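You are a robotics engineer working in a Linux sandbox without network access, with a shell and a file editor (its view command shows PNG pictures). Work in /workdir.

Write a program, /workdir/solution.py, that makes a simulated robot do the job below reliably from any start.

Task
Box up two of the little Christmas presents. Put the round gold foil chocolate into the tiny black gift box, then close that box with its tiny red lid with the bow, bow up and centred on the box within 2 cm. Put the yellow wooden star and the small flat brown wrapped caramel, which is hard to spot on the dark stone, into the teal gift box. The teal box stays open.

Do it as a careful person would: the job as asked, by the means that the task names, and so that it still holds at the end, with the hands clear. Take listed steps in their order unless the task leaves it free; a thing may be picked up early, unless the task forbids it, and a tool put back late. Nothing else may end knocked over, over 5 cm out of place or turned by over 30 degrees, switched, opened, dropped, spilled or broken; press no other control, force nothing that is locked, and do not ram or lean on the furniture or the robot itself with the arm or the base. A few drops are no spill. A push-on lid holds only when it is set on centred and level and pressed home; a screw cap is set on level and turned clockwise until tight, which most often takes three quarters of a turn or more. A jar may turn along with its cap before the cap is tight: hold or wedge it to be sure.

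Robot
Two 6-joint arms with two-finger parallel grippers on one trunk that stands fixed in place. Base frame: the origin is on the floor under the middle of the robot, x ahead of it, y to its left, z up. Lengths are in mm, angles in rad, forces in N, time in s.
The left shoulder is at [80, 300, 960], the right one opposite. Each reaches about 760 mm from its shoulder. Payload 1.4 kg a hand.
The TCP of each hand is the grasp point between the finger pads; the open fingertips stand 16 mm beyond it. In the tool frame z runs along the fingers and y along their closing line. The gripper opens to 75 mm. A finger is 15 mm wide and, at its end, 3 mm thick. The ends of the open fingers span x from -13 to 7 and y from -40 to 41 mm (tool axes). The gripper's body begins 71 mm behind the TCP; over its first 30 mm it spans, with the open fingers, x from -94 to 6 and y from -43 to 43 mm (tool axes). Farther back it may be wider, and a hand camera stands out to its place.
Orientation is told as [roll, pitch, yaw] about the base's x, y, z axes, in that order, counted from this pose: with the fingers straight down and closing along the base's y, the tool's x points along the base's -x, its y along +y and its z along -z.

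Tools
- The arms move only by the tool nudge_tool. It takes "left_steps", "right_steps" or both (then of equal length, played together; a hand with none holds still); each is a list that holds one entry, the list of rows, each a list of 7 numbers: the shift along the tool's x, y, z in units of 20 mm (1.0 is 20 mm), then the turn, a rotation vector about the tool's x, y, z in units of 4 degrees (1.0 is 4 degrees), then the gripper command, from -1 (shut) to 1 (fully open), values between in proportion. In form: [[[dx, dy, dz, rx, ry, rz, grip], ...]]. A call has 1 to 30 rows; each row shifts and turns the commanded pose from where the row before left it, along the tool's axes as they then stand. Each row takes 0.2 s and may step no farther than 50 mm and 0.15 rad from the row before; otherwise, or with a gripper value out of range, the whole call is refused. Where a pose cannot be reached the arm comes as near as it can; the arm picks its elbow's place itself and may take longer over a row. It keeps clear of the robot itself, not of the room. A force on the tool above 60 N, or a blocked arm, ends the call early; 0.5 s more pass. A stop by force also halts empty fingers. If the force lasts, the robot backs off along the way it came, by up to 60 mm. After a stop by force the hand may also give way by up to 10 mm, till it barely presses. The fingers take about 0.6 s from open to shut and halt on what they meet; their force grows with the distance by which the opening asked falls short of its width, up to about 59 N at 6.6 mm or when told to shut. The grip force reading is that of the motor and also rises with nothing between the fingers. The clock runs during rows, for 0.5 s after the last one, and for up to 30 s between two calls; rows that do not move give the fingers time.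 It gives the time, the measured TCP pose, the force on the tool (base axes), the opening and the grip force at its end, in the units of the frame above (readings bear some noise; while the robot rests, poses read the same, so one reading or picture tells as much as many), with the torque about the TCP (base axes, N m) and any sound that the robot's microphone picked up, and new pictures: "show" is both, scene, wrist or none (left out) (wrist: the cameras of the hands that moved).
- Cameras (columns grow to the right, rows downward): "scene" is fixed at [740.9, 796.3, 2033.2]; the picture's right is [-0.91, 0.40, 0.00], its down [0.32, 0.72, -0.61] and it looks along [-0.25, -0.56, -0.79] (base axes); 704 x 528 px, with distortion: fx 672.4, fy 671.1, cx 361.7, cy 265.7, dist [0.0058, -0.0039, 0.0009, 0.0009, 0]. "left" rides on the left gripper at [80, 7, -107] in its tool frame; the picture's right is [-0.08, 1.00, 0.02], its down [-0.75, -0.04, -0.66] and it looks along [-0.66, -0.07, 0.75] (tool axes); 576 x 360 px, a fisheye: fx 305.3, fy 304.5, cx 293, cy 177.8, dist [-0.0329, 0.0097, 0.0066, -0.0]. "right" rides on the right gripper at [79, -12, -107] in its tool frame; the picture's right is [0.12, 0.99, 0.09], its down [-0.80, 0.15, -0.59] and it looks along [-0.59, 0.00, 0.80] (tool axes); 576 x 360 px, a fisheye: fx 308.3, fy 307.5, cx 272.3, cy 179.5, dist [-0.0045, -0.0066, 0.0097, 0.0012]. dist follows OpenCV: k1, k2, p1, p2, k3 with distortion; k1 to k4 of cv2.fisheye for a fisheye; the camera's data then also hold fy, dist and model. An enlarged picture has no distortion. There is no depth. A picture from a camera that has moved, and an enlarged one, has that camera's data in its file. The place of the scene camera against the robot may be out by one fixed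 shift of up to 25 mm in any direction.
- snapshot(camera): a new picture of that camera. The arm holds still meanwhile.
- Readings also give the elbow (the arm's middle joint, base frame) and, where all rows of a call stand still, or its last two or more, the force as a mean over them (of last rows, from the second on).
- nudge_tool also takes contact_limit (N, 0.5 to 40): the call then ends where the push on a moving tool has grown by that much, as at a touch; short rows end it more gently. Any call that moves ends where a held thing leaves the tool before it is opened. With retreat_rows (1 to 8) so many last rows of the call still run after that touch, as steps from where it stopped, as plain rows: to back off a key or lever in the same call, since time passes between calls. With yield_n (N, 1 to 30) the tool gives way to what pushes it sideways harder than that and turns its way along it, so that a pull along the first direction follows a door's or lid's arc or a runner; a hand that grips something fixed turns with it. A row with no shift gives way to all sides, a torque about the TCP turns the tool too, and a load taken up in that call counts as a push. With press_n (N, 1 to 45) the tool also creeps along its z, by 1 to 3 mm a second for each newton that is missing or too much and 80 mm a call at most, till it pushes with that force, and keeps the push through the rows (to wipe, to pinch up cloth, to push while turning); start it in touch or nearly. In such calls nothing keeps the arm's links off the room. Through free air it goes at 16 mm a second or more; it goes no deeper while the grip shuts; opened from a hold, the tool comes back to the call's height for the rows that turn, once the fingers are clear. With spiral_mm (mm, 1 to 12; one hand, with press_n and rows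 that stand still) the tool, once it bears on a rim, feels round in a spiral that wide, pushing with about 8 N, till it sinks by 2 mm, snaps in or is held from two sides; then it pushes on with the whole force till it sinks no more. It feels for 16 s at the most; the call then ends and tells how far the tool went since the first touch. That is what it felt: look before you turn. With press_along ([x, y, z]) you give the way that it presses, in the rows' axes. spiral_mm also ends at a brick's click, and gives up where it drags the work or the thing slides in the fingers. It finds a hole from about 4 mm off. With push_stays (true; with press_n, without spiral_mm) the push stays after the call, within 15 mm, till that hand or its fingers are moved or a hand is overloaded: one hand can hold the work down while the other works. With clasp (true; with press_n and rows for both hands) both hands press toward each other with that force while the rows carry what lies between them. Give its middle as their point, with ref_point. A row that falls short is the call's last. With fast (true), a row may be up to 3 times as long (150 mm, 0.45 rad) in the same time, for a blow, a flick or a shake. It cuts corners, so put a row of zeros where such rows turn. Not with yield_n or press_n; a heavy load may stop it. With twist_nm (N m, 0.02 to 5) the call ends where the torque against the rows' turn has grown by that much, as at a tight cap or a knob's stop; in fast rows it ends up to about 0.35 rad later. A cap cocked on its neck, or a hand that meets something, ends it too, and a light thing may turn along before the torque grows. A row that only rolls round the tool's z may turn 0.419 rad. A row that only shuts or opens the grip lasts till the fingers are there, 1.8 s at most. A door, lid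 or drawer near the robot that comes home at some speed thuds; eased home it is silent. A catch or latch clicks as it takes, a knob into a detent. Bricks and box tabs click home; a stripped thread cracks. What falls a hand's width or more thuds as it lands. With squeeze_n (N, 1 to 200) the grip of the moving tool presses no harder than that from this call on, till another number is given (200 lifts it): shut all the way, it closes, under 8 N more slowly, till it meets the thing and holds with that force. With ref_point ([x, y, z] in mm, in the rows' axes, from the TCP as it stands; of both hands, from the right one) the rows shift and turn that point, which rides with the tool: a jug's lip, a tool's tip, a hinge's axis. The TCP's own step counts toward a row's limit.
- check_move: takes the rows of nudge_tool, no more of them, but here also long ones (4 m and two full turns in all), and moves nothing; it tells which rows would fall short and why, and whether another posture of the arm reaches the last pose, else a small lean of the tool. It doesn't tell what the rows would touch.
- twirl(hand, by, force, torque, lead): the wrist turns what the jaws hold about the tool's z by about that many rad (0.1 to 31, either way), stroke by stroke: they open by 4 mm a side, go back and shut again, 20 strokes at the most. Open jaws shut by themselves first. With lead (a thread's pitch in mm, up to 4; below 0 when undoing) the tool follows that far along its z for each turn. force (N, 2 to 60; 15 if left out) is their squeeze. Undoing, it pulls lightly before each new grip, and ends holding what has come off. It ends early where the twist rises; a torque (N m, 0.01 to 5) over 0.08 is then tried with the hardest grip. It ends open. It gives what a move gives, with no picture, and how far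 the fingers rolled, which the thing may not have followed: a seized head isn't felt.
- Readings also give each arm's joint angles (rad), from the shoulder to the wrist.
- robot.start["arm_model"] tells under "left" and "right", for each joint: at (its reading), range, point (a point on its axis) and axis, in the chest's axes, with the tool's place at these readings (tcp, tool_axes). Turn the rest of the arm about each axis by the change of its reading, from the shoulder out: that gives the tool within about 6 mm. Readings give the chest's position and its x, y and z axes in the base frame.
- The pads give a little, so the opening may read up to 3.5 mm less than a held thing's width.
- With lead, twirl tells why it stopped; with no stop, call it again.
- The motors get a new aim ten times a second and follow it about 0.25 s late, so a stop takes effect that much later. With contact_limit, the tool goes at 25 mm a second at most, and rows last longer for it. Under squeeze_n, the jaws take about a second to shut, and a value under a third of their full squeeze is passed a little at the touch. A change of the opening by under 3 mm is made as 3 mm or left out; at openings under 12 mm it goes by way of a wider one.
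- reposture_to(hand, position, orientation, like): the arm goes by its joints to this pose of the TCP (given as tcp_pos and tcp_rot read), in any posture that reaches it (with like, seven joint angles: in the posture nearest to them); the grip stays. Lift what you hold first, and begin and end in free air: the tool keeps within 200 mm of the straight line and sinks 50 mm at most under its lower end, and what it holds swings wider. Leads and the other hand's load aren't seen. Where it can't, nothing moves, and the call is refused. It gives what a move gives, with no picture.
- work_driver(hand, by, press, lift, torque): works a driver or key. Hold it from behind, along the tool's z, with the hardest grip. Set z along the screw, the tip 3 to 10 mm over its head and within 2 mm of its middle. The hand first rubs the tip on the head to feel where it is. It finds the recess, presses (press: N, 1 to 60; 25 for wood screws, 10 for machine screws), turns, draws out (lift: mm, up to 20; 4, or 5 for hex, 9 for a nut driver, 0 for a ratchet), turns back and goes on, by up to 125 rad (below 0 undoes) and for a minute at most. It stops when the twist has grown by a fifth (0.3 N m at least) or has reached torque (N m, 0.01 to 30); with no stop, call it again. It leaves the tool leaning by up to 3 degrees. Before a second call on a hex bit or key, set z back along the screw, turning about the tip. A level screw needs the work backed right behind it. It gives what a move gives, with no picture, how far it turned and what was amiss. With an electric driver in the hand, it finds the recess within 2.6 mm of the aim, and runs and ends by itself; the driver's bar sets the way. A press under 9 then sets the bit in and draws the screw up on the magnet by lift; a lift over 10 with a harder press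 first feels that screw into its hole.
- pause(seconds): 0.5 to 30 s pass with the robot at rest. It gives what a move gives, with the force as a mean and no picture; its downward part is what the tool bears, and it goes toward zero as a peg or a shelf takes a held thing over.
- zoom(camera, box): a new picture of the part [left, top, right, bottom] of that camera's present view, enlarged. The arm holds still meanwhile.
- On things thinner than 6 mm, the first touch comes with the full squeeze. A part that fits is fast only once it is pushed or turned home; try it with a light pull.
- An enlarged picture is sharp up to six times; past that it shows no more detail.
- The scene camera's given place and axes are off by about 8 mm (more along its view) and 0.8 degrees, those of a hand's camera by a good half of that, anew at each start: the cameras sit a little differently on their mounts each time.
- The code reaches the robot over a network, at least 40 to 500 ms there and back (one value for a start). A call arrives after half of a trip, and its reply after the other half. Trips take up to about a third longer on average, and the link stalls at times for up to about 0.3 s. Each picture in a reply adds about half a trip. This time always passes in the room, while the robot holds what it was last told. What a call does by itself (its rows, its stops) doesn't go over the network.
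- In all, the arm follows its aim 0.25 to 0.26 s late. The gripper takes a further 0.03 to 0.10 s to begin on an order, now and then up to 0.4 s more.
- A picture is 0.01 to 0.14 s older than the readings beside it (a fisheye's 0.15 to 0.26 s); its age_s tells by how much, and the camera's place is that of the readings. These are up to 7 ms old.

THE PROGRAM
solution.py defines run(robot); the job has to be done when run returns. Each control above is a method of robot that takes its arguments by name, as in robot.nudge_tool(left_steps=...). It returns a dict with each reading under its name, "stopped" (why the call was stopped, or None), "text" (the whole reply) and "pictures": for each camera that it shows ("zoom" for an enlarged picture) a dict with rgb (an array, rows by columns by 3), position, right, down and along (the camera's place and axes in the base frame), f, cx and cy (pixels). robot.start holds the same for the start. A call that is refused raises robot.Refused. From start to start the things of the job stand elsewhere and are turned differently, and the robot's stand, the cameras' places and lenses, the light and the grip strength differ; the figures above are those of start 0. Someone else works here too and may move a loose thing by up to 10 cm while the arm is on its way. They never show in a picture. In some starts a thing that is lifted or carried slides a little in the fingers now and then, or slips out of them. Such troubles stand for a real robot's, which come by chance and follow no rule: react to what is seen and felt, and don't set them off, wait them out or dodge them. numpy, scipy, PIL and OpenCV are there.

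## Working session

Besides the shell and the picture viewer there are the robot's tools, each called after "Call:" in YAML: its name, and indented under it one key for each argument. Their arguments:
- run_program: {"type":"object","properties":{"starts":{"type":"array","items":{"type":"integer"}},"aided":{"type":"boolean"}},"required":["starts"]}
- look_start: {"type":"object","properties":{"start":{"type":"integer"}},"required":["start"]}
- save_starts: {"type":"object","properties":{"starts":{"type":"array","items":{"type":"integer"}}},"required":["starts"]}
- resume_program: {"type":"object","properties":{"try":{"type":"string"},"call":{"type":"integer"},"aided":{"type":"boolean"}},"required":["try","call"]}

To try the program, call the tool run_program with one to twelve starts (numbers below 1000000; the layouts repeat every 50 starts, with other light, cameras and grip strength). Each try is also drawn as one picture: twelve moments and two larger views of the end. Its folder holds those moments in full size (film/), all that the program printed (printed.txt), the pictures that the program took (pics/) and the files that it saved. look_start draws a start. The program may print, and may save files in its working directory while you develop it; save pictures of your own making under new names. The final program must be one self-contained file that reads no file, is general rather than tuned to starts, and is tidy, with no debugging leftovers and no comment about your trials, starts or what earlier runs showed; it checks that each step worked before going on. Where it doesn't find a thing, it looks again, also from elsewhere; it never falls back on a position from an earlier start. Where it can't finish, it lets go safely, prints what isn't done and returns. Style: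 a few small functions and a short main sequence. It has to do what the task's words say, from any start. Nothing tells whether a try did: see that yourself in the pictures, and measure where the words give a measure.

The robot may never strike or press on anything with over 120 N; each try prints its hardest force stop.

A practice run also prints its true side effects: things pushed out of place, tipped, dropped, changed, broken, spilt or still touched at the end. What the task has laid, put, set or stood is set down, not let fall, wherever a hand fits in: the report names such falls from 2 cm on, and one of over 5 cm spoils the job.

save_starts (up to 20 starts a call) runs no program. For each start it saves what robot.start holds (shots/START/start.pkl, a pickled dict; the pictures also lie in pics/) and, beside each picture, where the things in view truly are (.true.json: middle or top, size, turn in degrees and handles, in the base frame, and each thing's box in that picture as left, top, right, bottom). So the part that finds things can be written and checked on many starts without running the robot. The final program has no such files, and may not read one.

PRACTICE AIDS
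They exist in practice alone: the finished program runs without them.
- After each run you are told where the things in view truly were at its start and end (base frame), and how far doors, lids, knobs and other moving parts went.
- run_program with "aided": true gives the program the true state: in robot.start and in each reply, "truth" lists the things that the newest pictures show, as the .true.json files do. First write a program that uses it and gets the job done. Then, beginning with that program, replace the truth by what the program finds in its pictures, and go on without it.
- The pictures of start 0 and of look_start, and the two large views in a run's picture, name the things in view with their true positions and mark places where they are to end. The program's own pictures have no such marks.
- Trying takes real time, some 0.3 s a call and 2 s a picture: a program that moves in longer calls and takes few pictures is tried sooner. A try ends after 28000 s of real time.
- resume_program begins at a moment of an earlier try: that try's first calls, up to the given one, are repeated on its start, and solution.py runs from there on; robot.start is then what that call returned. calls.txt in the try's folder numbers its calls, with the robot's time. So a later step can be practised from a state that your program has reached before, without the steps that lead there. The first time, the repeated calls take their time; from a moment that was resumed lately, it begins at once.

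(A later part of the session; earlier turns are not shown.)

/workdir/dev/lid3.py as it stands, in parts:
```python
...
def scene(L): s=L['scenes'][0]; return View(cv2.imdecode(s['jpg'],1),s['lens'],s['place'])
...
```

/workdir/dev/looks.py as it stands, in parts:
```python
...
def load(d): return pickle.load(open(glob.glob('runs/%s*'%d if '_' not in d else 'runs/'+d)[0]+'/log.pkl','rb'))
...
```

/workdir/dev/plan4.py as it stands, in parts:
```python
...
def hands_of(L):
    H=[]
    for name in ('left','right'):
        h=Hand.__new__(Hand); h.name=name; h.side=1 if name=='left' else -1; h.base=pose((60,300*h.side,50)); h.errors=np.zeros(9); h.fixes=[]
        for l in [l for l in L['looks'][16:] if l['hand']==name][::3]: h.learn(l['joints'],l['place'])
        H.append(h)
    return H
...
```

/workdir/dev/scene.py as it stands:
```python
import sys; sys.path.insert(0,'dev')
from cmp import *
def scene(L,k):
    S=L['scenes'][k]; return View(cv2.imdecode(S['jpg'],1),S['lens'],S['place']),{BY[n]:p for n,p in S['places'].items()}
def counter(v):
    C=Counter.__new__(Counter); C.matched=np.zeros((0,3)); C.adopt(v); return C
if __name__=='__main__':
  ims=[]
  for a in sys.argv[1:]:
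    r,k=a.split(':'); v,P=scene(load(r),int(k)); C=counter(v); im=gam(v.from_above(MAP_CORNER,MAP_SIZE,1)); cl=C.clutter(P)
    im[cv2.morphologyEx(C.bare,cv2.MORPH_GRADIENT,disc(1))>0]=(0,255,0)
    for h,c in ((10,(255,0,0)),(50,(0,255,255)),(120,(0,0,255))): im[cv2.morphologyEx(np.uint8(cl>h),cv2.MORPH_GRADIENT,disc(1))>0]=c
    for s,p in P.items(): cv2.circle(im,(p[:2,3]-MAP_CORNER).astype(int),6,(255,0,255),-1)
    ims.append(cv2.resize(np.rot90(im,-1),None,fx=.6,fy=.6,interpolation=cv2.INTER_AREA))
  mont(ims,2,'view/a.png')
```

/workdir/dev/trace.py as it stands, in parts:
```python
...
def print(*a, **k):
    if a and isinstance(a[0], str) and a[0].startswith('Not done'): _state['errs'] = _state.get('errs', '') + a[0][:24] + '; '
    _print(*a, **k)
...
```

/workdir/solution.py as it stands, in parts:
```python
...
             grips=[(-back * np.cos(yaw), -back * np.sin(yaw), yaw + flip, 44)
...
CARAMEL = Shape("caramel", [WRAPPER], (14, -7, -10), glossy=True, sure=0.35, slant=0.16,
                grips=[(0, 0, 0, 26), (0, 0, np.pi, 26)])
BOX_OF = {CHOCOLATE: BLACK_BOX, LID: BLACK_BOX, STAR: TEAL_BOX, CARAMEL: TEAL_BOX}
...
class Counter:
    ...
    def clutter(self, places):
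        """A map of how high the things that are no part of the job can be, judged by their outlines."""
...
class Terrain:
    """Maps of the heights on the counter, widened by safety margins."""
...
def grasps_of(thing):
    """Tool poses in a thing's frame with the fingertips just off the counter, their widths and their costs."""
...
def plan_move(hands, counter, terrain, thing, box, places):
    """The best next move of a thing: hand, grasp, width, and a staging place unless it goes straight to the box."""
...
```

```bash
cd /workdir && cat dev/parts/p7*
```

```text
# ---------------------------------------------------------------- the job

class Bench:
    """The robot at its counter, with the places of the things as last seen."""

    def __init__(self, robot):
        self.robot, self.counter = robot, None
        self.hands = [Hand(robot, "left"), Hand(robot, "right")]
        self.places, self.colours = {}, {}
        self.packed, self.regripped, self.doubted, self.misses = set(), set(), [], []
        self.moves = dict.fromkeys(BOX_OF, 0)
        self.clutter = np.zeros(MAP_SIZE[::-1].astype(int), np.float32)

    def terrain(self, thing=None, box=None):
        return Terrain(self.clutter, {shape: place for shape, place in self.places.items() if shape is not thing}, box)

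    # ---- moving

    def travel(self, hand, goal):
        """Go to some joint angles low over the counter, rising over whatever is in the way."""
        heights = self.terrain(hand.load).travel
        load = [carry(hand.hold, hand.load.skin)] if hand.load else []
        points = np.vstack([hand_points(FULL_GAP), hand_points(30), *load])
        path = np.linspace(hand.joints, goal, 2 + int(norm((goal - hand.joints) * (5, 5, 4, 3, 2, 1.5)) / 0.25))
        lifts = depth(heights, hand.place_at(path), points) + (18 if hand.load else 30)
        lifts = ndimage.maximum_filter1d(np.r_[max(lifts[0], 0), lifts[1:-1], max(lifts[-1], 0)], 3)
        lifts = np.max(lifts - 20 * abs(np.subtract.outer(*[np.arange(len(path))] * 2)), 1)
        hand.follow([*hand.lifted(path, lifts), goal], stride=30 if hand.load else 40)

    def hover(self, hand, tool, height):
        self.travel(hand, hand.lifted(hand.joints_for(tool), height))

    def rise(self, hand, height, stride=8):
        hand.follow([hand.lifted(hand.aim, height)], stride)

    def park(self, hand):
        if norm(hand.joints - hand.posture(*PARKED)) > 0.2:
            self.travel(hand, hand.posture(*PARKED))
            hand.renew_aim()

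    def touch_down(self, hand, tool):
        """Ease down on a tool pose, but not far into what stops the hand before."""
        allowed = hand.place[2, 3] - tool[2, 3] + 16
        for _ in range(8):
            height = hand.place[2, 3] - tool[2, 3]
            drop = min(height, 0.5 * height + 2, allowed)
            if drop < 1:
                break
            hand.steer(hand.above(tool, height - drop))
            allowed = min(allowed - drop, hand.place[2, 3] - tool[2, 3] + 5)

    def approach(self, hand, goal, gate, tolerance, target=None):
        """Line up by camera `gate` mm over the tool pose that goal() gives, then come down on it."""
        for above in (18, 10, 6, 3, 1, 0, 0, 0):
            hand.steer(hand.above(goal(), gate + above))
            view = self.look(hand, target)
            miss = apart(hand.place, hand.above(goal(), gate + above))
            if above <= 10 and (hand.place - goal())[2, 3] > gate + above + 22:
                raise Setback(f"something is in the way of the {hand.name} hand")
            if above <= 10 and miss < tolerance:
                break
        if target:
            self.confirm(hand, view, target)
        if miss > 3 * tolerance:
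            raise Setback(f"the {hand.name} hand does not line up")
        self.touch_down(hand, goal())

    # ---- looking

    def look(self, hand, target=None):
        """Take a picture with a hand's camera. It tells the places of the hand, its load and a target."""
        glance = hand.glance().without(finger_parts(hand.gap))
        if hand.load:
            self.inspect(hand, glance)
            glance = glance.without(hand.load.parts, hand.hold, 21)
        stone = glance.seen_from(hand.place).without(placed(self.places, hand.load), margin=21)
        fix = self.counter.track(stone)
        if fix:
            hand.learn(hand.joints, fix[0].place @ inv(glance.place))
            self.counter.extend(fix[0])
        elif target is TEAL_BOX:    # it hides the stone, and serves as the landmark instead
            seen, score = fit([glance.seen_from(hand.place)], target, self.places[target], SLIDE, (3.0, 1.2), leash=20)
            if score > 0.5:
                hand.learn(hand.joints, self.places[target] @ inv(seen) @ hand.place)
        view = glance.seen_from(hand.place)
        if target and not target.glossy:
            overhead = self.counter.view.without(placed(self.places, target, *self.packed), margin=3)
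            ways = SLIDE[:2] if target is CHOCOLATE else SLIDE_AND_TURN
            self.places[target] = fit([overhead, view], target, self.places[target], ways, leash=20)[0]
        return view

    def inspect(self, hand, glance):
        """See that the load is still between the fingers, and follow it if it has slid down."""
        thing = hand.load
        shape = thing.squashed(hand.hold[1, :3], hand.gap) if thing is LID else thing
        hold, score = fit([glance], shape, hand.hold, [np.r_[hand.place[2, :3] * (1, 0, 1), 0, 0, 0]])
        if not thing.glossy and score > max(0.5, showing([glance], shape, hand.hold) + 0.2):
            hand.hold = hold
        if hand.gap < 8 or thing is LID and area_of(self.colours[LID], glance, BOW, hand.hold) < 60:
            hand.load, hand.width = None, hand.width * (hand.gap > 8)
            raise Setback(f"the {thing.name} has left the fingers")
        if hand.gap < hand.width - thing.give - 20:    # set down aslant and from higher up, it lies flat again
            ahead = np.cross(hand.place[:3, 1], (0, 0, 1))
            aslant = shifted(hand.place, np.r_[0, 0, 0.75 * thing.radius, 0.5 * ahead])
            hand.hold, hand.width = inv(aslant) @ hand.place @ hand.hold, hand.gap
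            raise Setback(f"the {thing.name} has turned on edge in the fingers")

    def is_there(self, hand, view, shape):
        """Whether the hand's view, or else the scene camera, shows a thing where the last survey found it."""
        place, blocking = self.places[shape], finger_parts(hand.gap) + HOUSING
        if not shape.glossy and showing([view], shape, place) > 0.4:
            return True
        if shape.glossy and any(apart(place, doubted) < 5 for doubted in self.doubted):    # found there once more
            return True
        if hand.load:
            blocking += placed({hand.load: hand.hold})
        now = self.counter.close_up(carry(place, shape.corners)).without(blocking, hand.place, 15)
        others = placed(self.places, shape, BOX_OF.get(shape))
        likeness = unchanged(self.counter.view.without(others, margin=3), now, shape, place)
        if likeness is None:
            return shape.glossy or search(view, shape, place[:2, 3] + grid(*[np.arange(-12, 13, 3)] * 2), 1)[0][1] > 0.3
        return likeness > 0.25

    def confirm(self, hand, view, shape):
        if not self.is_there(hand, view, shape):
            self.doubted.append(self.places[shape])
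            self.lose(shape)
            raise Setback(f"the {shape.name} is not where it was")

    def lose(self, shape):
        """Forget a thing's place, and until the next survey keep clear of where it may be."""
        middle = np.int32(self.places.pop(shape)[:2, 3] - MAP_CORNER)
        nearby = cv2.circle(np.zeros_like(self.clutter), middle, int(100 + shape.radius), shape.size[2], -1)
        self.clutter = np.maximum(self.clutter, nearby)

    def outlooks(self, hand):
        """Postures from which a hand's camera sees its side of the counter."""
        farther = np.clip(self.counter.front() - 375, 0, 110)
        return [hand.posture(x + farther, y, 115, lean + farther / 350, roll) for x, y, lean, roll in OUTLOOKS]

    def calibrate(self):
        """Bring the scene camera, the hand cameras and the arms into one frame."""
        for hand in self.hands:
            x, y, _ = hand.place[:3, 3]
            hand.follow([hand.joints_for(pose((min(x, 300), y, 100), hand.place[:3, :3]))])
            hand.find_fingers()
        self.counter, shots = Counter(self.robot), []
        for hand in self.hands:
            for outlook in self.outlooks(hand):
                hand.follow([outlook], stride=40)
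                shots.append((hand, hand.joints, hand.glance().without(finger_parts(hand.gap))))
            hand.follow([hand.posture(*PARKED)], stride=40)
        for _ in range(2):
            self.counter.level([fix for _, _, _, fix in self.locate(shots)])
        located = [entry[:3] for entry in self.locate(shots)]
        factor = oversize(located)
        self.counter.adopt(replace(self.counter.view, place=shrunk(self.counter.view.place, factor)))
        for hand, joints, place in 2 * located:
            hand.learn(joints, shrunk(place, factor))

    def locate(self, shots):
        """For each of the hands' pictures that matches the grain: hand, joint angles, place and match."""
        located = []
        for hand, joints, glance in shots:
            fix = self.counter.recognise(glance.seen_from(hand.place_at(joints)))
            if fix:
                located.append((hand, joints, fix[0].place @ inv(glance.place), fix))
                hand.learn(*located[-1][1:3])
        if not all(hand.fixes for hand in self.hands):
            raise Setback("a hand's camera does not recognise the counter")
        return located

    def take_stock(self):
        """Find every thing in a new picture of the scene camera: on the counter or in its box."""
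        earlier, last, self.places = self.counter.view, self.places, {}
        self.counter.photograph()
        for shape in (TEAL_BOX, STAR, LID, BLACK_BOX, CHOCOLATE, CARAMEL):
            tracked, boxed = shape in self.colours and shape in last, shape in self.packed - {LID}
            expected = None if boxed else last.get(shape)
            place = self.counter.find(shape, self.places, expected, tracked and earlier, self.misses)
            if self.is_inside(shape, place, last.get(shape)):
                self.packed.add(shape)
                box = self.places[BOX_OF[shape]]
                near = shape in last and apart(last[shape], box) < 20
                place = last[shape] if near else box
            else:
                self.packed.discard(shape)
            if place is not None:
                self.places[shape] = place
            if shape is BLACK_BOX:
                self.judge_lid()

    def is_inside(self, thing, place, last):
        """Whether a thing that has been handled is in its box; `place` is the best match on the counter."""
        box = BOX_OF.get(thing)
        if thing is LID or thing not in self.colours or box not in self.places:
            return False
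        covered = box is BLACK_BOX and LID in self.places and self.places[LID][2, 3] > 10
        if thing in self.packed and (place is None or covered):
            return True
        stayed = thing not in self.packed and place is not None and last is not None and apart(place, last) < 20
        mouth = block(*box.size[:2] - 5, box.size[2], box.size[2])
        shown = area_of(self.colours[thing], self.counter.view, mouth, self.places[box])
        return not stayed and shown > 0.05 * np.prod(thing.size[:2])

    def judge_lid(self):
        """Note whether the lid lies on the black box, and whether it is centred on it."""
        if LID in self.places and BLACK_BOX in self.places:
            lid, box = self.counter.view.at_height(self.places[LID], BLACK_BOX.size[2]), self.places[BLACK_BOX]
            if apart(lid, box) < 2 * LID_OFF:
                self.places[LID] = lid
            if apart(lid, box) < LID_OFF:
                self.packed.add(LID)

    def survey(self):
        for hand in self.hands:
            self.park(hand)
        self.take_stock()
        self.clutter = self.counter.clutter(self.places)

    def look_around(self, shape):
        """Seek a thing with the hands' cameras, wherever the scene camera does not see bare stone."""
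        spots = grid(range(340, 830, 3), range(-640, 640, 3), [0])
        spots = spots[(on_map(self.counter.bare, spots) == 0) & (on_map(self.terrain().tight, spots) == 0)]
        for hand in self.hands:
            for outlook in self.outlooks(hand):
                self.travel(hand, outlook)
                view = self.look(hand).without(placed(self.places))
                for place, score in search(view, shape, spots[view.sees(spots), :2], 3):
                    if score > shape.sure + 0.1:
                        self.places[shape] = place
                        return self.park(hand)
            self.park(hand)
        raise Setback(f"the {shape.name} is nowhere to be seen")

    # ---- handling

    def pick(self, hand, thing, grasp, width):
        hand.opening, hand.width = min(width + GRASP_ROOM, FULL_GAP), width
        self.hover(hand, self.places[thing] @ grasp, 60)
        self.confirm(hand, self.look(hand), thing)
        self.approach(hand, lambda: self.places[thing] @ grasp, thing.size[2], 2.0, thing)
        self.look(hand)
        place, hold = self.places[thing], inv(hand.place) @ self.places[thing]
        if (hand.place - place @ grasp)[2, 3] > 9:
            raise Setback(f"the fingers do not get down beside the {thing.name}")
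        hand.grip(0, squeeze_n=thing.squeeze)
        self.rise(hand, 10, stride=1)    # frees fingertips that drag on the counter
        first_gap = hand.gap
        if not -9 - thing.give < first_gap - width < 9:
            self.misses.append(place)
            raise Setback(f"the fingers do not feel the {thing.name}")
        core = colours(self.counter.view, thing.corners * (0.5, 0.5, 1), place)
        self.colours.setdefault(thing, np.nanmedian(core, (0, 1)))
        hand.load, hand.width = thing, max(width, first_gap)
        hand.hold = pose((0, (inv(grasp) - hold)[1, 3], 0)) @ hold
        self.rise(hand, 35)
        self.look(hand)
        if hand.gap < first_gap - 0.15 and thing not in self.regripped | {LID}:
            self.regripped.add(thing)
            raise Setback(f"the {thing.name} is creeping out of the fingers")

    def drag(self, thing, hand, start, end):
        hand.opening = DRAG_GAP
        self.hover(hand, start, 60)
        self.confirm(hand, self.look(hand), thing)
        self.approach(hand, lambda: start, 10, 2.0)
        hand.steer(end)
        self.rise(hand, 40)

    def release(self, hand, room, height):
        """Open the fingers, note where the load lies, and rise clear of it."""
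        thing, place = hand.load, hand.place @ hand.hold
        self.places[thing], hand.load = upright(*place[:2, 3], heading(place), place[2, 3] * (thing is LID)), None
        hand.let_go(room)
        self.rise(hand, height)

    def stage(self, hand, place):
        """Set the load down on the counter."""
        self.hover(hand, place @ inv(hand.hold), 40)
        self.look(hand)
        self.approach(hand, lambda: place @ inv(hand.hold), 5, 6.0)
        self.release(hand, max(GRASP_ROOM, hand.load.slack), 45)

    def best_seat(self, hand, box):
        """Where to let go of the load, in the frame of its box."""
        terrain = self.terrain(hand.load, box)
        seating = seats_for(hand, terrain, hand.load, box, self.places[box])
        costs, tools = seat_costs(hand, terrain, hand.load, seating, inv(hand.hold)[None], np.array([hand.width]))
        if not np.isfinite(costs).any():
            raise Setback(f"the {box.name} is out of reach")
        return inv(self.places[box]) @ tools[costs.argmin(), 0] @ hand.hold

    def seat(self, hand, box):
        """Set the load down in or on its box."""
        thing, seat = hand.load, self.best_seat(hand, box)

        def goal():
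            return self.places[box] @ seat @ inv(hand.hold)

        def gate():
            return max(box.size[2] + 5 - carry(seat, thing.skin)[:, 2].min(), 4)
        self.hover(hand, goal(), gate() + 35)
        self.confirm(hand, self.look(hand), box)
        seat = self.best_seat(hand, box)
        self.approach(hand, goal, gate(), 1.5 if box is BLACK_BOX else 2.5, box)
        self.packed.add(thing)
        self.release(hand, thing.slack, gate() + 35)
        if thing is LID and fit([self.look(hand)], LID, self.places[LID])[1] < 0.3:
            self.lose(LID)

    def move(self, thing):
        """Bring a thing to its box, or to a place from where a hand can take it there."""
        box = BOX_OF[thing]
        for shape in (thing, box):
            if shape not in self.places:
                self.look_around(shape)
        drag = plan_drag(self.hands, self.counter, self.terrain(thing), thing, self.places[thing])
        if drag:
            return self.drag(thing, *drag)
        hand, grasp, width, stage = plan_move(self.hands, self.counter, self.terrain, thing, box, self.places)
        self.pick(hand, thing, grasp, width)
        if stage is None:
            self.seat(hand, box)
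        else:
            self.stage(hand, stage)

    def set_aside(self, hand):
        """Put the load back where it came from, or on a nearer place that is still free."""
        thing, box, origin = hand.load, BOX_OF[hand.load], self.places[hand.load]
        self.counter.photograph()
        others = {shape: place for shape, place in self.places.items() if shape not in (thing, box)}
        box_place = self.counter.find(box, others, self.places.get(box))
        terrain = Terrain(self.clutter, others if box_place is None else {**others, box: box_place})
        places = np.concatenate([[origin], staging_places(hand, self.counter, terrain, thing, origin)])
        costs = reach_costs(hand, terrain, places, inv(hand.hold)[None], np.array([hand.width]))[:, 0]
        costs[0] = np.inf if depth(terrain.tight, origin, thing.skin) > 1 else min(costs[0], 10)
        costs += norm((places - hand.place @ hand.hold)[:, :2, 3], axis=1) / 10
        self.stage(hand, places[costs.argmin()])

    def recover(self):
        """Let go safely after a setback."""
        for hand in self.hands:
            for _ in range(2):
                if hand.load:
                    self.attempt(self.set_aside, hand)
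            hand.load = None
            if hand.place[2, 3] < 80:
                self.attempt(hand.let_go, GRASP_ROOM)
                self.attempt(self.rise, hand, 50)

    def attempt(self, step, *arguments):
        """Run a step and tell whether it went through."""
        try:
            step(*arguments)
        except (Setback, self.robot.Refused, ValueError, cv2.error) as setback:
            print("Setback:", setback)
            return False
        return True

    def next_thing(self):
        """The first thing that is not where it belongs and is still worth a try. The lid waits for the chocolate."""
        waiting = set() if CHOCOLATE in self.packed else {LID}
        to_do = (thing for thing in BOX_OF if thing not in self.packed | waiting and self.moves[thing] < MOVES)
        return next(to_do, None)

    def advance(self, thing):
        """Move a thing once, and see what has come of it."""
        self.moves[thing] += 1
        if not self.attempt(self.move, thing):
            self.recover()
        self.attempt(self.survey)


def run(robot):
    bench = Bench(robot)
    if bench.attempt(bench.calibrate) and bench.attempt(bench.survey):
        for thing in iter(bench.next_thing, None):
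            bench.advance(thing)
    for thing, box in BOX_OF.items():
        if thing not in bench.packed:
            print(f"Not done: the {thing.name} is not {'on' if thing is LID else 'in'} the {box.name}.")
```

```bash
cd /workdir && cat dev/parts/p5* && cat dev/parts/p2*
```

```text
# ---------------------------------------------------------------- the hands

class Hand:
    """One arm. It learns from its camera where its fingers truly are."""

    def __init__(self, robot, name):
        self.robot, self.name, self.side = robot, name, 1 if name == "left" else -1
        self.base = pose((60, 300 * self.side, 960 - COUNTER_HEIGHT))
        self.errors, self.fixes, self.mount = np.zeros(9), [], pose()
        self.opening = FULL_GAP
        self.load, self.hold, self.width = None, pose(), 0.0    # what it carries, where, and how wide unsqueezed
        self.read(robot.start)
        self.aim = self.joints

    def read(self, reply):
        axes = Rotation.from_euler("xyz", reply[self.name + "_tcp_rot"]).as_matrix() @ FINGERS_DOWN
        self.reading = pose(reply[self.name + "_tcp_pos"], axes)
        self.joints = joint_angles(inv(self.base) @ raised(self.reading, -COUNTER_HEIGHT))
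        self.gap, self.motors = reply[self.name + "_finger_gap"], reply[self.name + "_joint angles"]

    def place_at(self, joints, errors=None):
        errors = self.errors if errors is None else errors
        return pose(errors[6:]) @ self.base @ tool_pose(joints + errors[:6])

    def joints_for(self, place):
        tool = inv(pose(self.errors[6:]) @ self.base) @ place
        return joint_angles(tool, JOINT_RANGE[0, 2] + self.errors[2]) - self.errors[:6]

    @property
    def place(self):
        return self.place_at(self.joints)

    def bearing(self, point):
        return np.arctan2(point[1] - self.base[1, 3], point[0] - self.base[0, 3])

    def posture(self, x, outward, z, lean=0.0, roll=0.0):
        """Joint angles for a place on this arm's side, with the fingers leaning away from the arm."""
        y = outward * self.side
        place = upright(x, y, self.bearing((x, y)), z)
        return self.joints_for(place @ turn("y", np.pi - lean) @ turn("z", roll * self.side))

    def lifted(self, joints, height):
        """The same posture, swung up about the shoulder until the fingers are that much higher."""
        reach = norm(tool_pose(joints)[..., :2, 3], axis=-1) - SHOULDER_OUT
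        return joints - np.multiply.outer(height / reach, np.eye(6)[1])

    def above(self, place, height):
        joints = self.joints_for(place)
        return self.place_at(self.lifted(joints, height)) @ inv(self.place_at(joints)) @ place

    def strain(self, places):
        """A cost for nearing the joints' limits at some places; infinite beyond them."""
        joints = self.joints_for(places)
        room = np.minimum(joints - JOINT_RANGE[0], JOINT_RANGE[1] - joints) - JOINT_SPARE
        return np.where(room.min(-1) > 0, np.maximum(1 - room / 0.3, 0)**2 @ (3, 3, 6, 3, 3, 3), np.inf)

    def send(self, aims, **options):
        """Move the aim through joint angles, one row for each."""
        while len(aims):
            batch = aims[:30]
            tools = tool_pose(np.vstack([self.aim, batch]))
            rows = [[*step[:3] / 20, *np.degrees(step[3:]) / 4, 2 * self.opening / FULL_GAP - 1]
                    for step in step_between(pose(), inv(tools[:-1]) @ tools[1:])]
            reply = self.robot.nudge_tool(**{self.name + "_steps": [np.array(rows).tolist()]}, **options)
            self.read(reply)
            behind = norm((tool_pose(batch[-1]) - tool_pose(self.joints))[:3, 3])
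            stop = reply["stopped"] or ("it falls short" if behind > 60 else None)
            done = 1 + norm(batch - self.joints, axis=1).argmin() if stop else len(batch)
            self.aim, aims = self.joints if stop else batch[-1], aims[done:]
            if stop and "left the tool" not in stop:    # also told when a thing only settles, so the camera decides
                self.renew_aim()
                raise Setback(f"the {self.name} arm stopped: {stop}")

    def follow(self, path, stride=30):
        """Go through a list of joint angles, by about `stride` mm a row at most."""
        aims = [self.aim]
        for joints in np.clip(path, *JOINT_RANGE):
            course = tool_pose(np.linspace(aims[-1], joints, 11))
            steps = step_between(course[:-1], course[1:]) * np.repeat([1, 290], 3)
            length = 10 * norm(steps.reshape(-1, 3), axis=1).max()
            aims += list(np.linspace(aims[-1], joints, 2 + int(length / stride))[1:])
        self.send(np.array(aims[1:] + aims[-1:]))

    def steer(self, goal):
        """Move the aim by as much as the fingers are off a place nearby."""
        swung = self.above(self.place, goal[2, 3] - self.place[2, 3])
        if norm(step_between(swung, goal)[3:]) < 0.02:
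            goal = pose(goal[:3, 3], swung[:3, :3])
        self.follow([self.joints_for(shifted(self.place_at(self.aim), step_between(self.place, goal)))], stride=7)

    def renew_aim(self):
        """Tell the arm its aim outright, since a stop or a row that fell short leaves it with another one."""
        reading = raised(self.base @ tool_pose(self.aim), COUNTER_HEIGHT)
        angles = Rotation.from_matrix(reading[:3, :3] @ FINGERS_DOWN).as_euler("xyz")
        self.read(self.robot.reposture_to(hand=self.name, position=reading[:3, 3].tolist(), orientation=angles.tolist(),
                                          like=list(self.motors)))

    def grip(self, opening, **options):
        self.opening = min(opening, FULL_GAP)
        self.send(np.tile(self.aim, (3, 1)), **options)

    def let_go(self, room):
        self.grip(max(self.gap, self.width) + room)

    def glance(self):
        """The hand camera's view, placed in the tool frame."""
        view = View.of(self.robot.zoom(camera=self.name, box=WRIST_BOX)["pictures"]["zoom"])
        return view.seen_from(self.mount @ inv(self.reading))

    def find_fingers(self):
        """Correct the camera's place on its bracket by where it sees the open fingers against several backgrounds."""
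        shifts = np.zeros((5, 3))
        for shift, roll in zip(shifts, np.linspace(-0.7, 0, 5)):
            self.follow([self.posture(*PARKED, roll=roll)])
            glance = self.glance()
            for _ in range(3):
                shift += mount_error(glance.seen_from(pose(shift)), self.gap)
        likely = shifts[norm(shifts, axis=1) < 22]
        self.mount = pose(np.median(likely, 0)) if len(likely) else pose()

    def learn(self, joints, place):
        """Refit the arm's errors to the places found so far, trusting the newest most."""
        self.fixes = [fix for fix in self.fixes if norm(fix[0] - joints) > 0.12] + [(joints, place)]
        angles, places = map(np.array, zip(*self.fixes))
        doubt = np.r_[2 + norm(angles[:-1] - joints, axis=1), 0.15]

        def misfit(errors):
            steps = step_between(self.place_at(angles, errors), places)
            return np.r_[(steps * MM_PER_STEP / doubt[:, None]).ravel(), errors / ARM_ERRORS]
        self.errors = least_squares(misfit, self.errors, x_scale=ARM_ERRORS).x


def mount_error(view, gap):
    """The shift of a hand's camera that puts its lines of sight through both dark fingertips."""
    rows, offsets = [], []
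    for tip in grid([-3], [-gap / 2 - 1, gap / 2 + 1], [16]):
        wide, narrow = view.around(tip, 24, 0.125), view.around(tip, 9, 0.125)
        drawn = cv2.GaussianBlur(np.float32(narrow.silhouette(finger_parts(gap), pose())), (0, 0), 3)
        likeness = cv2.matchTemplate(np.nan_to_num(wide.rgb.sum(2)), drawn, cv2.TM_CCOEFF_NORMED)
        ray = wide.place[:3, :3] @ inv(wide.lens) @ np.r_[cv2.minMaxLoc(likeness)[2] + narrow.lens[:2, 2], 1]
        rows.append(np.cross(np.eye(3), ray))
        offsets.append(rows[-1] @ (tip - view.place[:3, 3]))
    return np.linalg.lstsq(np.vstack(rows), np.concatenate(offsets), rcond=None)[0]


def oversize(fixes):
    """By what factor the places found for the hands are too far apart for the arms' joint angles."""
    spread = np.r_[0.03, 0.02, ARM_ERRORS[:6], ARM_ERRORS]

    def misfit(x):
        errors = {"left": np.r_[x[2:8], x[14:]], "right": x[8:]}
        steps = [step_between(turn("z", x[1]) @ hand.place_at(joints, errors[hand.name]), shrunk(place, 1 + x[0]))
                 for hand, joints, place in fixes]
        return np.r_[np.ravel(steps * MM_PER_STEP), x / spread]
    return 1 + least_squares(misfit, np.zeros(len(spread)), x_scale=spread).x[0]


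# ---------------------------------------------------------------- shapes

@dataclass(eq=False)
class Shape:
    """A thing as convex parts, with its origin under its middle."""
    name: str
    parts: list
    tint: tuple            # weights on log red, green and blue that make it stand out from its ground
    period: float = np.pi  # the least turn that leaves it looking the same
    glossy: bool = False   # shows its tint only when seen from above
    sure: float = 0.45     # the outline score from which it counts as seen
    walls: list = None     # the solid parts of a hollow thing
    patch: "Shape" = None  # a part with a tint of its own that is easier to spot
    grips: list = ()       # x, y, heading of the hand, and the width between the pads
    slant: float = 0.0     # how far the closing line may comfortably slope
    waist: float = 8.0     # how high the fingertips may be and still hold it
    squeeze: float = 14.0
    give: float = 0.0      # how much narrower it can get under that squeeze
    slack: float = 5.0     # how far they open to let go in a box

    @cached_property
    def corners(self):
        return np.vstack(self.parts)

    @cached_property
    def radius(self):
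        return norm(self.corners[:, :2], axis=1).max()

    @cached_property
    def size(self):
        return np.r_[np.ptp(self.corners[:, :2], axis=0), self.corners[:, 2].max()]

    @cached_property
    def skin(self):
        return wire(self.parts, 6)

    @cached_property
    def tinted(self):
        return [self, self.patch] if self.patch else [self]

    def squashed(self, axis, width):
        """The shape pressed together to a width along an axis."""
        def press(shape):
            return shape and replace(shape, parts=[part @ matrix for part in shape.parts], patch=press(shape.patch))
        matrix = np.eye(3) - max(1 - width / np.ptp(self.corners @ axis), 0) * np.outer(axis, axis)
        return press(self)


def block(length, width, foot, top):
    return grid([-length / 2, length / 2], [-width / 2, width / 2], [foot, top])


def ring(along, across, height, count=16):
    angle = np.arange(count) * 2 * np.pi / count
    return np.c_[along * np.cos(angle), across * np.sin(angle), np.full(count, height)]


def repeated(part, count):
    return list(carry(turn("z", np.arange(count) * 2 * np.pi / count), part))


def open_box(name, length, width, height, wall, **looks):
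    ends = repeated(block(wall, width, 0, height) + ((length - wall) / 2, 0, 0), 2)
    sides = repeated(block(length, wall, 0, height) + (0, (width - wall) / 2, 0), 2)
    return Shape(name, [block(length, width, 0, height)], walls=[block(length, width, 0, 2), *ends, *sides], **looks)


def wire(parts, spacing):
    """Points along the edges of convex parts."""
    edges = [part[[face[i - 1], face[i]]] for part in parts for face in ConvexHull(part).simplices for i in range(3)]
    points = np.vstack([*parts, *(np.linspace(a, b, 2 + int(norm(a - b) / spacing)) for a, b in edges)])
    return points[np.unique(points // spacing, axis=0, return_index=True)[1]]


def placed(places, *but):
    """The parts of all the shapes at their places, but for some."""
    return [carry(place, part) for shape, place in places.items() if shape not in but for part in shape.parts]


def finger_parts(gap):
    """Both fingers in the tool frame, section by section from the tips."""
    cuts = [grid([back, 6.5], [gap / 2 + inner, gap / 2 + outer], [z]) for z, back, inner, outer in FINGER_CUTS]
    return [np.vstack(cuts[i:i + 2]) * (1, side, 1) for i in range(len(cuts) - 1) for side in (1, -1)]


def hand_points(gap):
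    """Points all over a hand in the tool frame, for one gap or for each of many."""
    return HAND + np.multiply.outer(np.asarray(gap) / 2, HAND_SPREAD)


FINGER_CUTS = [(16, -5, 0, 2.6), (-10, -30, 1.0, 9.0), (-33, -52, 2, 20), (-54, -94, 3, 30), (-75, -94, 3, 30)]
FINGER = np.vstack([np.linspace((x0, a[3], a[0]), (x1, b[3], b[0]), 9) for a, b in zip(FINGER_CUTS, FINGER_CUTS[1:4])
                    for x0, x1 in ((6.5, 6.5), (a[1], b[1]))])
HOUSING = [grid([-100, 12], [-62, 62], [-100, -62]), grid([-130, 10], [-45, 45], [-200, -125]),
           carry(pose((89, 0, -114)) @ turn("y", -0.65), block(18, 62, -17.5, 17.5))]
HAND = np.vstack([FINGER, FINGER * (1, -1, 1), wire(HOUSING, 16)])
HAND_SPREAD = np.outer(np.repeat([1, -1, 0], [len(FINGER), len(FINGER), len(HAND) - 2 * len(FINGER)]), (0, 1, 0))

STAR_POINT = [(x, y, z) for x, y in ((0, 0), (15.3, -11.1), (38, 0), (15.3, 11.1)) for z in (0, 16)]
DOME = np.vstack([ring(r, r, z) for r, z in ((9, 0), (11.5, 4), (11.5, 9), (9, 14), (4, 17.5))])
BOW = np.vstack([ring(r, 0.75 * r, z) for r, z in ((26.2, 10.3), (29.4, 12.6), (27.7, 16.4), (19, 20.4))])
WRAPPER = np.vstack([block(90, 16, 4, 8), block(40, 26, 0, 10), block(55, 10, 0, 18)])

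BLACK_BOX = open_box("black box", 48, 34, 27, 2, tint=(-4, -4, 5))
TEAL_BOX = open_box("teal box", 100.5, 100.5, 62, 4, tint=(-4, 3, 1), period=np.pi / 2, sure=0.35)
CHOCOLATE = Shape("chocolate", [DOME], (3, 5, -8), 0.1, slant=0.19, waist=8.5,
                  grips=[(0, 0, yaw, 23) for yaw in np.arange(24) * np.pi / 12])
LID = Shape("lid", [block(48.5, 35.5, 4.2, 7.5), BOW], (1, -6, 4), sure=0.4, patch=Shape("bow", [BOW], (5, -5, 0)),
            grips=[(0, 0, i * np.pi / 2, (44, 58)[i % 2]) for i in range(4)], slant=0.06, waist=9,
            squeeze=1.2, give=14, slack=13)
STAR = Shape("star", repeated(STAR_POINT, 5), (3, 3, -5), 0.4 * np.pi, slant=0.015, waist=9, squeeze=32,
             grips=[(-back * np.cos(yaw), -back * np.sin(yaw), yaw + flip, 44)
                    for yaw in np.arange(5) * 0.4 * np.pi for flip, back in ((0, 28), (np.pi, 31))])
CARAMEL = Shape("caramel", [WRAPPER], (14, -7, -10), glossy=True, sure=0.35, slant=0.16,
                grips=[(0, 0, 0, 26), (0, 0, np.pi, 26)])
BOX_OF = {CHOCOLATE: BLACK_BOX, LID: BLACK_BOX, STAR: TEAL_BOX, CARAMEL: TEAL_BOX}
```

```bash
cd /workdir; ls runs/054_start152 runs/054_start153; tail -20 runs/054_start152/printed.txt | cut -c1-250; tail -5 runs/054_start152/calls.txt | cut -c1-200; cat dev/plan4.py; free -m
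```

```text
runs/054_start152:
calls.txt
film
film.png
pics
printed.txt
solution.py

runs/054_start153:
calls.txt
film
film.png
log.pkl
pics
printed.txt
solution.py
      area [1.3 0.2] 707
      look33 [485.3 -270.8 75.0 y162 t32] reg 82 [-0.1  0.2  0.4]
      area [1.3 0.2] 723
      look34 [486.2 -270.8 59.1 y163 t30] reg 73 [ 0.1 -1.4 -0.2]
      area [1.3 0.2] 728
      look35 [487.2 -270.3 55.7 y163 t30] reg 69 [ 0.2 -0.4  0.2]
      area [1.3 0.2] 725
      look36 [487.1 -267.8 51.9 y163 t29] reg 66 [-0.  -0.2  0.1]
    confirm black box () wrist 0.75
#122 touch_down . right [487.5 -267.8 45.9 y162 t28]
#123 release . right 13 39
    grip 71.0 -> gap 71.2 force 0.1 [487.6 -267.0 46.6 y163 t28]
      look37 [487.4 -266.1 76.2 y162 t32] reg 72 [-0.   0.4 -0.6]
#128 take_stock .
    search teal box (([558.8 207.9 0.0 y55 t0] 0.724) ([558.9 208.0 0.0 y55 t0] 0.724))
    search star (([677.9 325.5 0.0 y32 t0] 0.786) ([662.8 334.6 0.0 y4 t0] 0.291))
    search lid (([496.2 -246.6 0.0 y70 t0] 0.615) ([712.7 -284.8 0.0 y57 t0] 0.0891))
    search chocolate (([620.4 -28.8 0.0 y-4 t0] 0.339) ([819.6 -80.5 0.0 y17 t0] 0.303))
    search caramel (([591.9 -28.7 0.0 y171 t0] 0.57) ([592.4 -28.6 0.0 y172 t0] 0.556))
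  stock teal box[558.8 207.9 0.0 y55 t0] star[677.9 325.6 0.0 y32 t0] lid*[493.5 -266.8 27.0 y70 t0] black box[492.1 -269.2 0.0 y72 t0] chocolate*[492.6 -269.4 0.0 y-18 t0] caramel[591.4 -28.6 0.0 y172 t0]
133 188.1 s zoom
134 188.2 s zoom
135 188.3 s zoom
136 188.4 s zoom
137 188.5 s zoom
import sys,glob; sys.path.insert(0,'dev')
from scene import *
from multiprocessing import Pool
def hands_of(L):
    H=[]
    for name in ('left','right'):
        h=Hand.__new__(Hand); h.name=name; h.side=1 if name=='left' else -1; h.base=pose((60,300*h.side,50)); h.errors=np.zeros(9); h.fixes=[]
        for l in [l for l in L['looks'][16:] if l['hand']==name][::3]: h.learn(l['joints'],l['place'])
        H.append(h)
    return H
def one(r):
    L=load(r); v,P=scene(L,0); C=counter(v); H=hands_of(L)
    for k in range(len(L['scenes'])):
        P=scene(L,k)[1]
        if LID in P and P[LID][2,3]>10: break
    v,P=scene(L,k); C=counter(v); cl=C.clutter(P); s=r
    for slant,back in ((0.07,32),(0.015,31)):
        STAR.slant=slant; STAR.grips=[(-b*np.cos(y),-b*np.sin(y),y+f,44) for y in np.arange(5)*.4*np.pi for f,b in ((0,28),(np.pi,back))]
        Q=dict(P); T=lambda thing=None,box=None: Terrain(cl,{a:p for a,p in Q.items() if a is not thing},box); s+=' ||'
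        try:
          for i in range(5):
            d=plan_drag(H,C,T(STAR),STAR,Q[STAR])
            if d: Q[STAR]=d[2]@inv(d[1])@Q[STAR]; s+=' drag'; continue
            h,g,w,st=plan_move(H,C,T,STAR,TEAL_BOX,Q)
            s+=' %s%d/%.3f'%(h.name[0],np.degrees(np.arccos(-g[2,2]))+.5,abs(g[2,1]))
            if st is None:
                t=T(STAR,TEAL_BOX); c,tools=seat_costs(h,t,STAR,seats_for(h,t,STAR,TEAL_BOX,Q[TEAL_BOX]),g[None],np.array([w]))
                s+=' cost %.0f fall %.0f'%(c.min(),carry(tools[c.argmin(),0]@inv(g),[[0,0,8]])[0,2]-12); break
            Q[STAR]=st
        except (Setback,KeyError) as e: s+=' NONE'+type(e).__name__
    return s.replace('/0.000','')
if __name__=='__main__':
    for s in Pool(2).imap(one,[p[5:] for a in sys.argv[1:] for p in sorted(glob.glob(f'runs/{a}_*'))]): print(s[9:])
               total        used        free      shared  buff/cache   available
Mem:            3984         372        3150          13         717        3611
Swap:              0           0           0
```

```bash
cd /workdir && cat > dev/mem.py <<'E'
import sys,glob,time,tracemalloc,resource; sys.path.insert(0,'dev')
from plan4 import *
for r in sys.argv[1:]:
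    L=load(r); H=hands_of(L)
    v,P=scene(L,0); C=counter(v); cl=C.clutter(P)
    T=lambda thing=None,box=None: Terrain(cl,{a:p for a,p in P.items() if a is not thing},box)
    for th in BOX_OF:
        tracemalloc.start(); t=time.time()
        try: plan_move(H,C,T,th,BOX_OF[th],P)
        except (Setback,KeyError) as e: print(e)
        print(r,th.name,len(grasps_of(th)[0]),'%.1f s'%(time.time()-t),'peak MB',tracemalloc.get_traced_memory()[1]>>20,'rss',resource.getrusage(0).ru_maxrss>>10); tracemalloc.stop()
E
python dev/mem.py 035_start102; cat dev/trace.py | head -80; python - <<'E'
import sys; sys.path.insert(0,'/workdir')
import solution as s
print(len(s.HAND),len(s.STAR.skin),len(s.CARAMEL.skin))
E
```

```text
035_start102 chocolate 1824 3.2 s peak MB 176 rss 395
035_start102 lid 336 0.9 s peak MB 54 rss 395
Shape(name='teal box', parts=[array([[-50.2, -50.2,   0. ],
       [-50.2, -50.2,  62. ],
       [-50.2,  50.2,   0. ],
       [-50.2,  50.2,  62. ],
       [ 50.2, -50.2,   0. ],
       [ 50.2, -50.2,  62. ],
       [ 50.2,  50.2,   0. ],
       [ 50.2,  50.2,  62. ]])], tint=(-4, 3, 1), period=1.5707963267948966, glossy=False, sure=0.35, walls=[array([[-50.2, -50.2,   0. ],
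       [-50.2, -50.2,   2. ],
       [-50.2,  50.2,   0. ],
       [-50.2,  50.2,   2. ],
       [ 50.2, -50.2,   0. ],
       [ 50.2, -50.2,   2. ],
       [ 50.2,  50.2,   0. ],
       [ 50.2,  50.2,   2. ]]), array([[ 46.2, -50.2,   0. ],
       [ 46.2, -50.2,  62. ],
       [ 46.2,  50.2,   0. ],
       [ 46.2,  50.2,  62. ],
       [ 50.2, -50.2,   0. ],
       [ 50.2, -50.2,  62. ],
       [ 50.2,  50.2,   0. ],
       [ 50.2,  50.2,  62. ]]), array([[-46.2,  50.3,   0. ],
       [-46.2,  50.3,  62. ],
       [-46.3, -50.2,   0. ],
       [-46.3, -50.2,  62. ],
       [-50.2,  50.3,   0. ],
       [-50.2,  50.3,  62. ],
       [-50.3, -50.2,   0. ],
       [-50.3, -50.2,  62. ]]), array([[-50.2,  46.2,   0. ],
       [-50.2,  46.2,  62. ],
       [-50.2,  50.2,   0. ],
       [-50.2,  50.2,  62. ],
       [ 50.2,  46.2,   0. ],
       [ 50.2,  46.2,  62. ],
       [ 50.2,  50.2,   0. ],
       [ 50.2,  50.2,  62. ]]), array([[ 50.2, -46.3,   0. ],
       [ 50.2, -46.3,  62. ],
       [ 50.2, -50.3,   0. ],
       [ 50.2, -50.3,  62. ],
       [-50.3, -46.2,   0. ],
       [-50.3, -46.2,  62. ],
       [-50.3, -50.2,   0. ],
       [-50.3, -50.2,  62. ]])], patch=None, grips=(), slant=0.0, waist=8.0, squeeze=14.0, give=0.0, slack=5.0)
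035_start102 star 840 0.7 s peak MB 57 rss 395
Shape(name='teal box', parts=[array([[-50.2, -50.2,   0. ],
       [-50.2, -50.2,  62. ],
       [-50.2,  50.2,   0. ],
       [-50.2,  50.2,  62. ],
       [ 50.2, -50.2,   0. ],
       [ 50.2, -50.2,  62. ],
       [ 50.2,  50.2,   0. ],
       [ 50.2,  50.2,  62. ]])], tint=(-4, 3, 1), period=1.5707963267948966, glossy=False, sure=0.35, walls=[array([[-50.2, -50.2,   0. ],
       [-50.2, -50.2,   2. ],
       [-50.2,  50.2,   0. ],
       [-50.2,  50.2,   2. ],
       [ 50.2, -50.2,   0. ],
       [ 50.2, -50.2,   2. ],
       [ 50.2,  50.2,   0. ],
       [ 50.2,  50.2,   2. ]]), array([[ 46.2, -50.2,   0. ],
       [ 46.2, -50.2,  62. ],
       [ 46.2,  50.2,   0. ],
       [ 46.2,  50.2,  62. ],
       [ 50.2, -50.2,   0. ],
       [ 50.2, -50.2,  62. ],
       [ 50.2,  50.2,   0. ],
       [ 50.2,  50.2,  62. ]]), array([[-46.2,  50.3,   0. ],
       [-46.2,  50.3,  62. ],
       [-46.3, -50.2,   0. ],
       [-46.3, -50.2,  62. ],
       [-50.2,  50.3,   0. ],
       [-50.2,  50.3,  62. ],
       [-50.3, -50.2,   0. ],
       [-50.3, -50.2,  62. ]]), array([[-50.2,  46.2,   0. ],
       [-50.2,  46.2,  62. ],
       [-50.2,  50.2,   0. ],
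       [-50.2,  50.2,  62. ],
       [ 50.2,  46.2,   0. ],
       [ 50.2,  46.2,  62. ],
       [ 50.2,  50.2,   0. ],
       [ 50.2,  50.2,  62. ]]), array([[ 50.2, -46.3,   0. ],
       [ 50.2, -46.3,  62. ],
       [ 50.2, -50.3,   0. ],
       [ 50.2, -50.3,  62. ],
       [-50.3, -46.2,   0. ],
       [-50.3, -46.2,  62. ],
       [-50.3, -50.2,   0. ],
       [-50.3, -50.2,  62. ]])], patch=None, grips=(), slant=0.0, waist=8.0, squeeze=14.0, give=0.0, slack=5.0)
035_start102 caramel 156 0.4 s peak MB 53 rss 395


# ======== dev tracing
import pickle, time as _time, traceback
np.set_printoptions(suppress=True, precision=1, linewidth=170)
CLOSE = False
LOG = {'looks': [], 'scenes': []}
_state = {'tag': '', 'truth': {}, 'n': 0, 'reply': None}
def _short(a):
    if isinstance(a, (Shape, Hand)): return a.name
    if isinstance(a, np.ndarray) and a.shape == (4, 4): return '[%.1f %.1f %.1f y%.0f t%.0f]' % (*a[:3, 3], np.degrees(heading(a)), np.degrees(np.arccos(min(1, abs(a[2, 2])))))
    if isinstance(a, (bool, np.bool_)) or a is None: return str(a)
    if isinstance(a, (float, int, np.floating)): return '%.3g' % a
    if isinstance(a, (tuple, list)): return '(' + ' '.join(_short(x) for x in a[:5]) + ')'
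    return '.'
def _wrap(owner, name, before=False):
    f = getattr(owner, name, None) if owner else globals().get(name)
    if f is None: return
    def g(*a, **k):
        if before: _state['tag'] = name; print('#%d' % _state['n'], name, ' '.join(map(_short, a)))
        r = f(*a, **k)
        if not before: print('   ', name, ' '.join(map(_short, a)), '->', _short(r))
        return r
    setattr(owner, name, g) if owner else globals().update({name: g})
for _n in 'drag pick stage seat release touch_down take_stock recover look_around set_aside'.split(): _wrap(Bench, _n, True)
for _n in 'best_seat'.split(): _wrap(Bench, _n)
_wrap(None, 'plan_move')
_search = search
def search(view, shape, *a, **k):
    r = _search(view, shape, *a, **k); print('    search', shape.name, _short(r[:2])); return r
_area = area_of
def area_of(c, *a):
    r = _area(c, *a); print('      area', c, r); return r
_cf = Bench.confirm; _show = showing
_un = unchanged
def unchanged(*a):
    r = _state['shown'] = _un(*a); return r
def _c(b, h, v, s):
    w = _show([v], s, b.places[s]); _state['shown'] = []
    try: _cf(b, h, v, s)
    finally: print('    confirm', s.name, _short(_state['shown']), 'wrist %.2f' % w)
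Bench.confirm = _c
_lo = Bench.locate
def _loc(b, s):
    r = _lo(b, s); print('located', [(e[0].name[0], len(e[3][1])) for e in r]); return r
Bench.locate = _loc
_wrap(None, 'oversize')
_in = Bench.inspect
def _i(b, h, g):
    old = h.hold; _in(b, h, g)
    if h.hold is not old: print('    SLID', h.load.name, h.hold[:3, 3] - old[:3, 3])
Bench.inspect = _i
_reg = Counter.track
def _r(s, v, *a, **k):
    r = _reg(s, v, *a, **k); _state['reg'] = (len(r[1]), step_between(v.place, r[0].place)[:3]) if r else None; return r
Counter.track = _r
_glance = Hand.glance
def _g(h):
    v = _glance(h)
    LOG['looks'].append(dict(tag=_state['tag'], n=_state['n'], hand=h.name, jpg=cv2.imencode('.png', v.rgb)[1], lens=v.lens, eye=v.place, gap=h.gap, joints=h.joints, place=h.place,
                             load=h.load and h.load.name, hold=h.hold.copy(), truth=dict(_state['truth'])))
    return v
Hand.glance = _g
_look = Bench.look
def _l(b, h, *a, **k):
    v = _look(b, h, *a, **k); LOG['looks'][-1].update(place=h.place, places={s.name: p for s, p in b.places.items()})
    if h.load and CLOSE:
        c = b.counter.close_up(h.place); LOG['looks'][-1]['close'] = dict(jpg=cv2.imencode('.png', c.rgb)[1], lens=c.lens, place=c.place)
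    print('      look%d' % (len(LOG['looks']) - 1), _short(h.place), 'reg', *(_state['reg'] or ['NONE'])); return v
Bench.look = _l
_grip = Hand.grip
def _gr(h, o, **k):
    _grip(h, o, **k); print('    grip %.1f -> gap %.1f force %.1f' % (o, h.gap, _state['reply'][h.name + '_grip_force']), _short(h.place))
Hand.grip = _gr
_me = mount_error; _ms = []
def mount_error(*a): _ms.append(_me(*a)); return _ms[-1]
_ff = Hand.find_fingers
def _f(h): _ff(h); print('mount', h.name, h.mount[:3, 3], 'off', norm(np.reshape(_ms[-15:], (5, 3, 3)).sum(1) - h.mount[:3, 3], axis=1))
Hand.find_fingers = _f
_ts = Bench.take_stock
347 184 157
```

```bash
cd /workdir && sed -i 's/v,P=scene(L,0); C=counter(v); cl=C.clutter(P)/k=[k for k in range(len(L["scenes"])) if TEAL_BOX in scene(L,k)[1]][0]; v,P=scene(L,k); P={**P,**scene(L,0)[1]}; C=counter(v); cl=C.clutter(P)/; s/print(e)/print(type(e))/' dev/mem.py && python dev/mem.py 035_start102 054_start150
```

```text
035_start102 chocolate 1824 3.2 s peak MB 176 rss 400
035_start102 lid 336 0.7 s peak MB 57 rss 400
035_start102 star 840 9.9 s peak MB 537 rss 801
035_start102 caramel 156 1.6 s peak MB 95 rss 801
054_start150 chocolate 1824 3.6 s peak MB 215 rss 801
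054_start150 lid 336 1.2 s peak MB 57 rss 801
054_start150 star 840 9.4 s peak MB 558 rss 857
054_start150 caramel 156 1.9 s peak MB 104 rss 857
```

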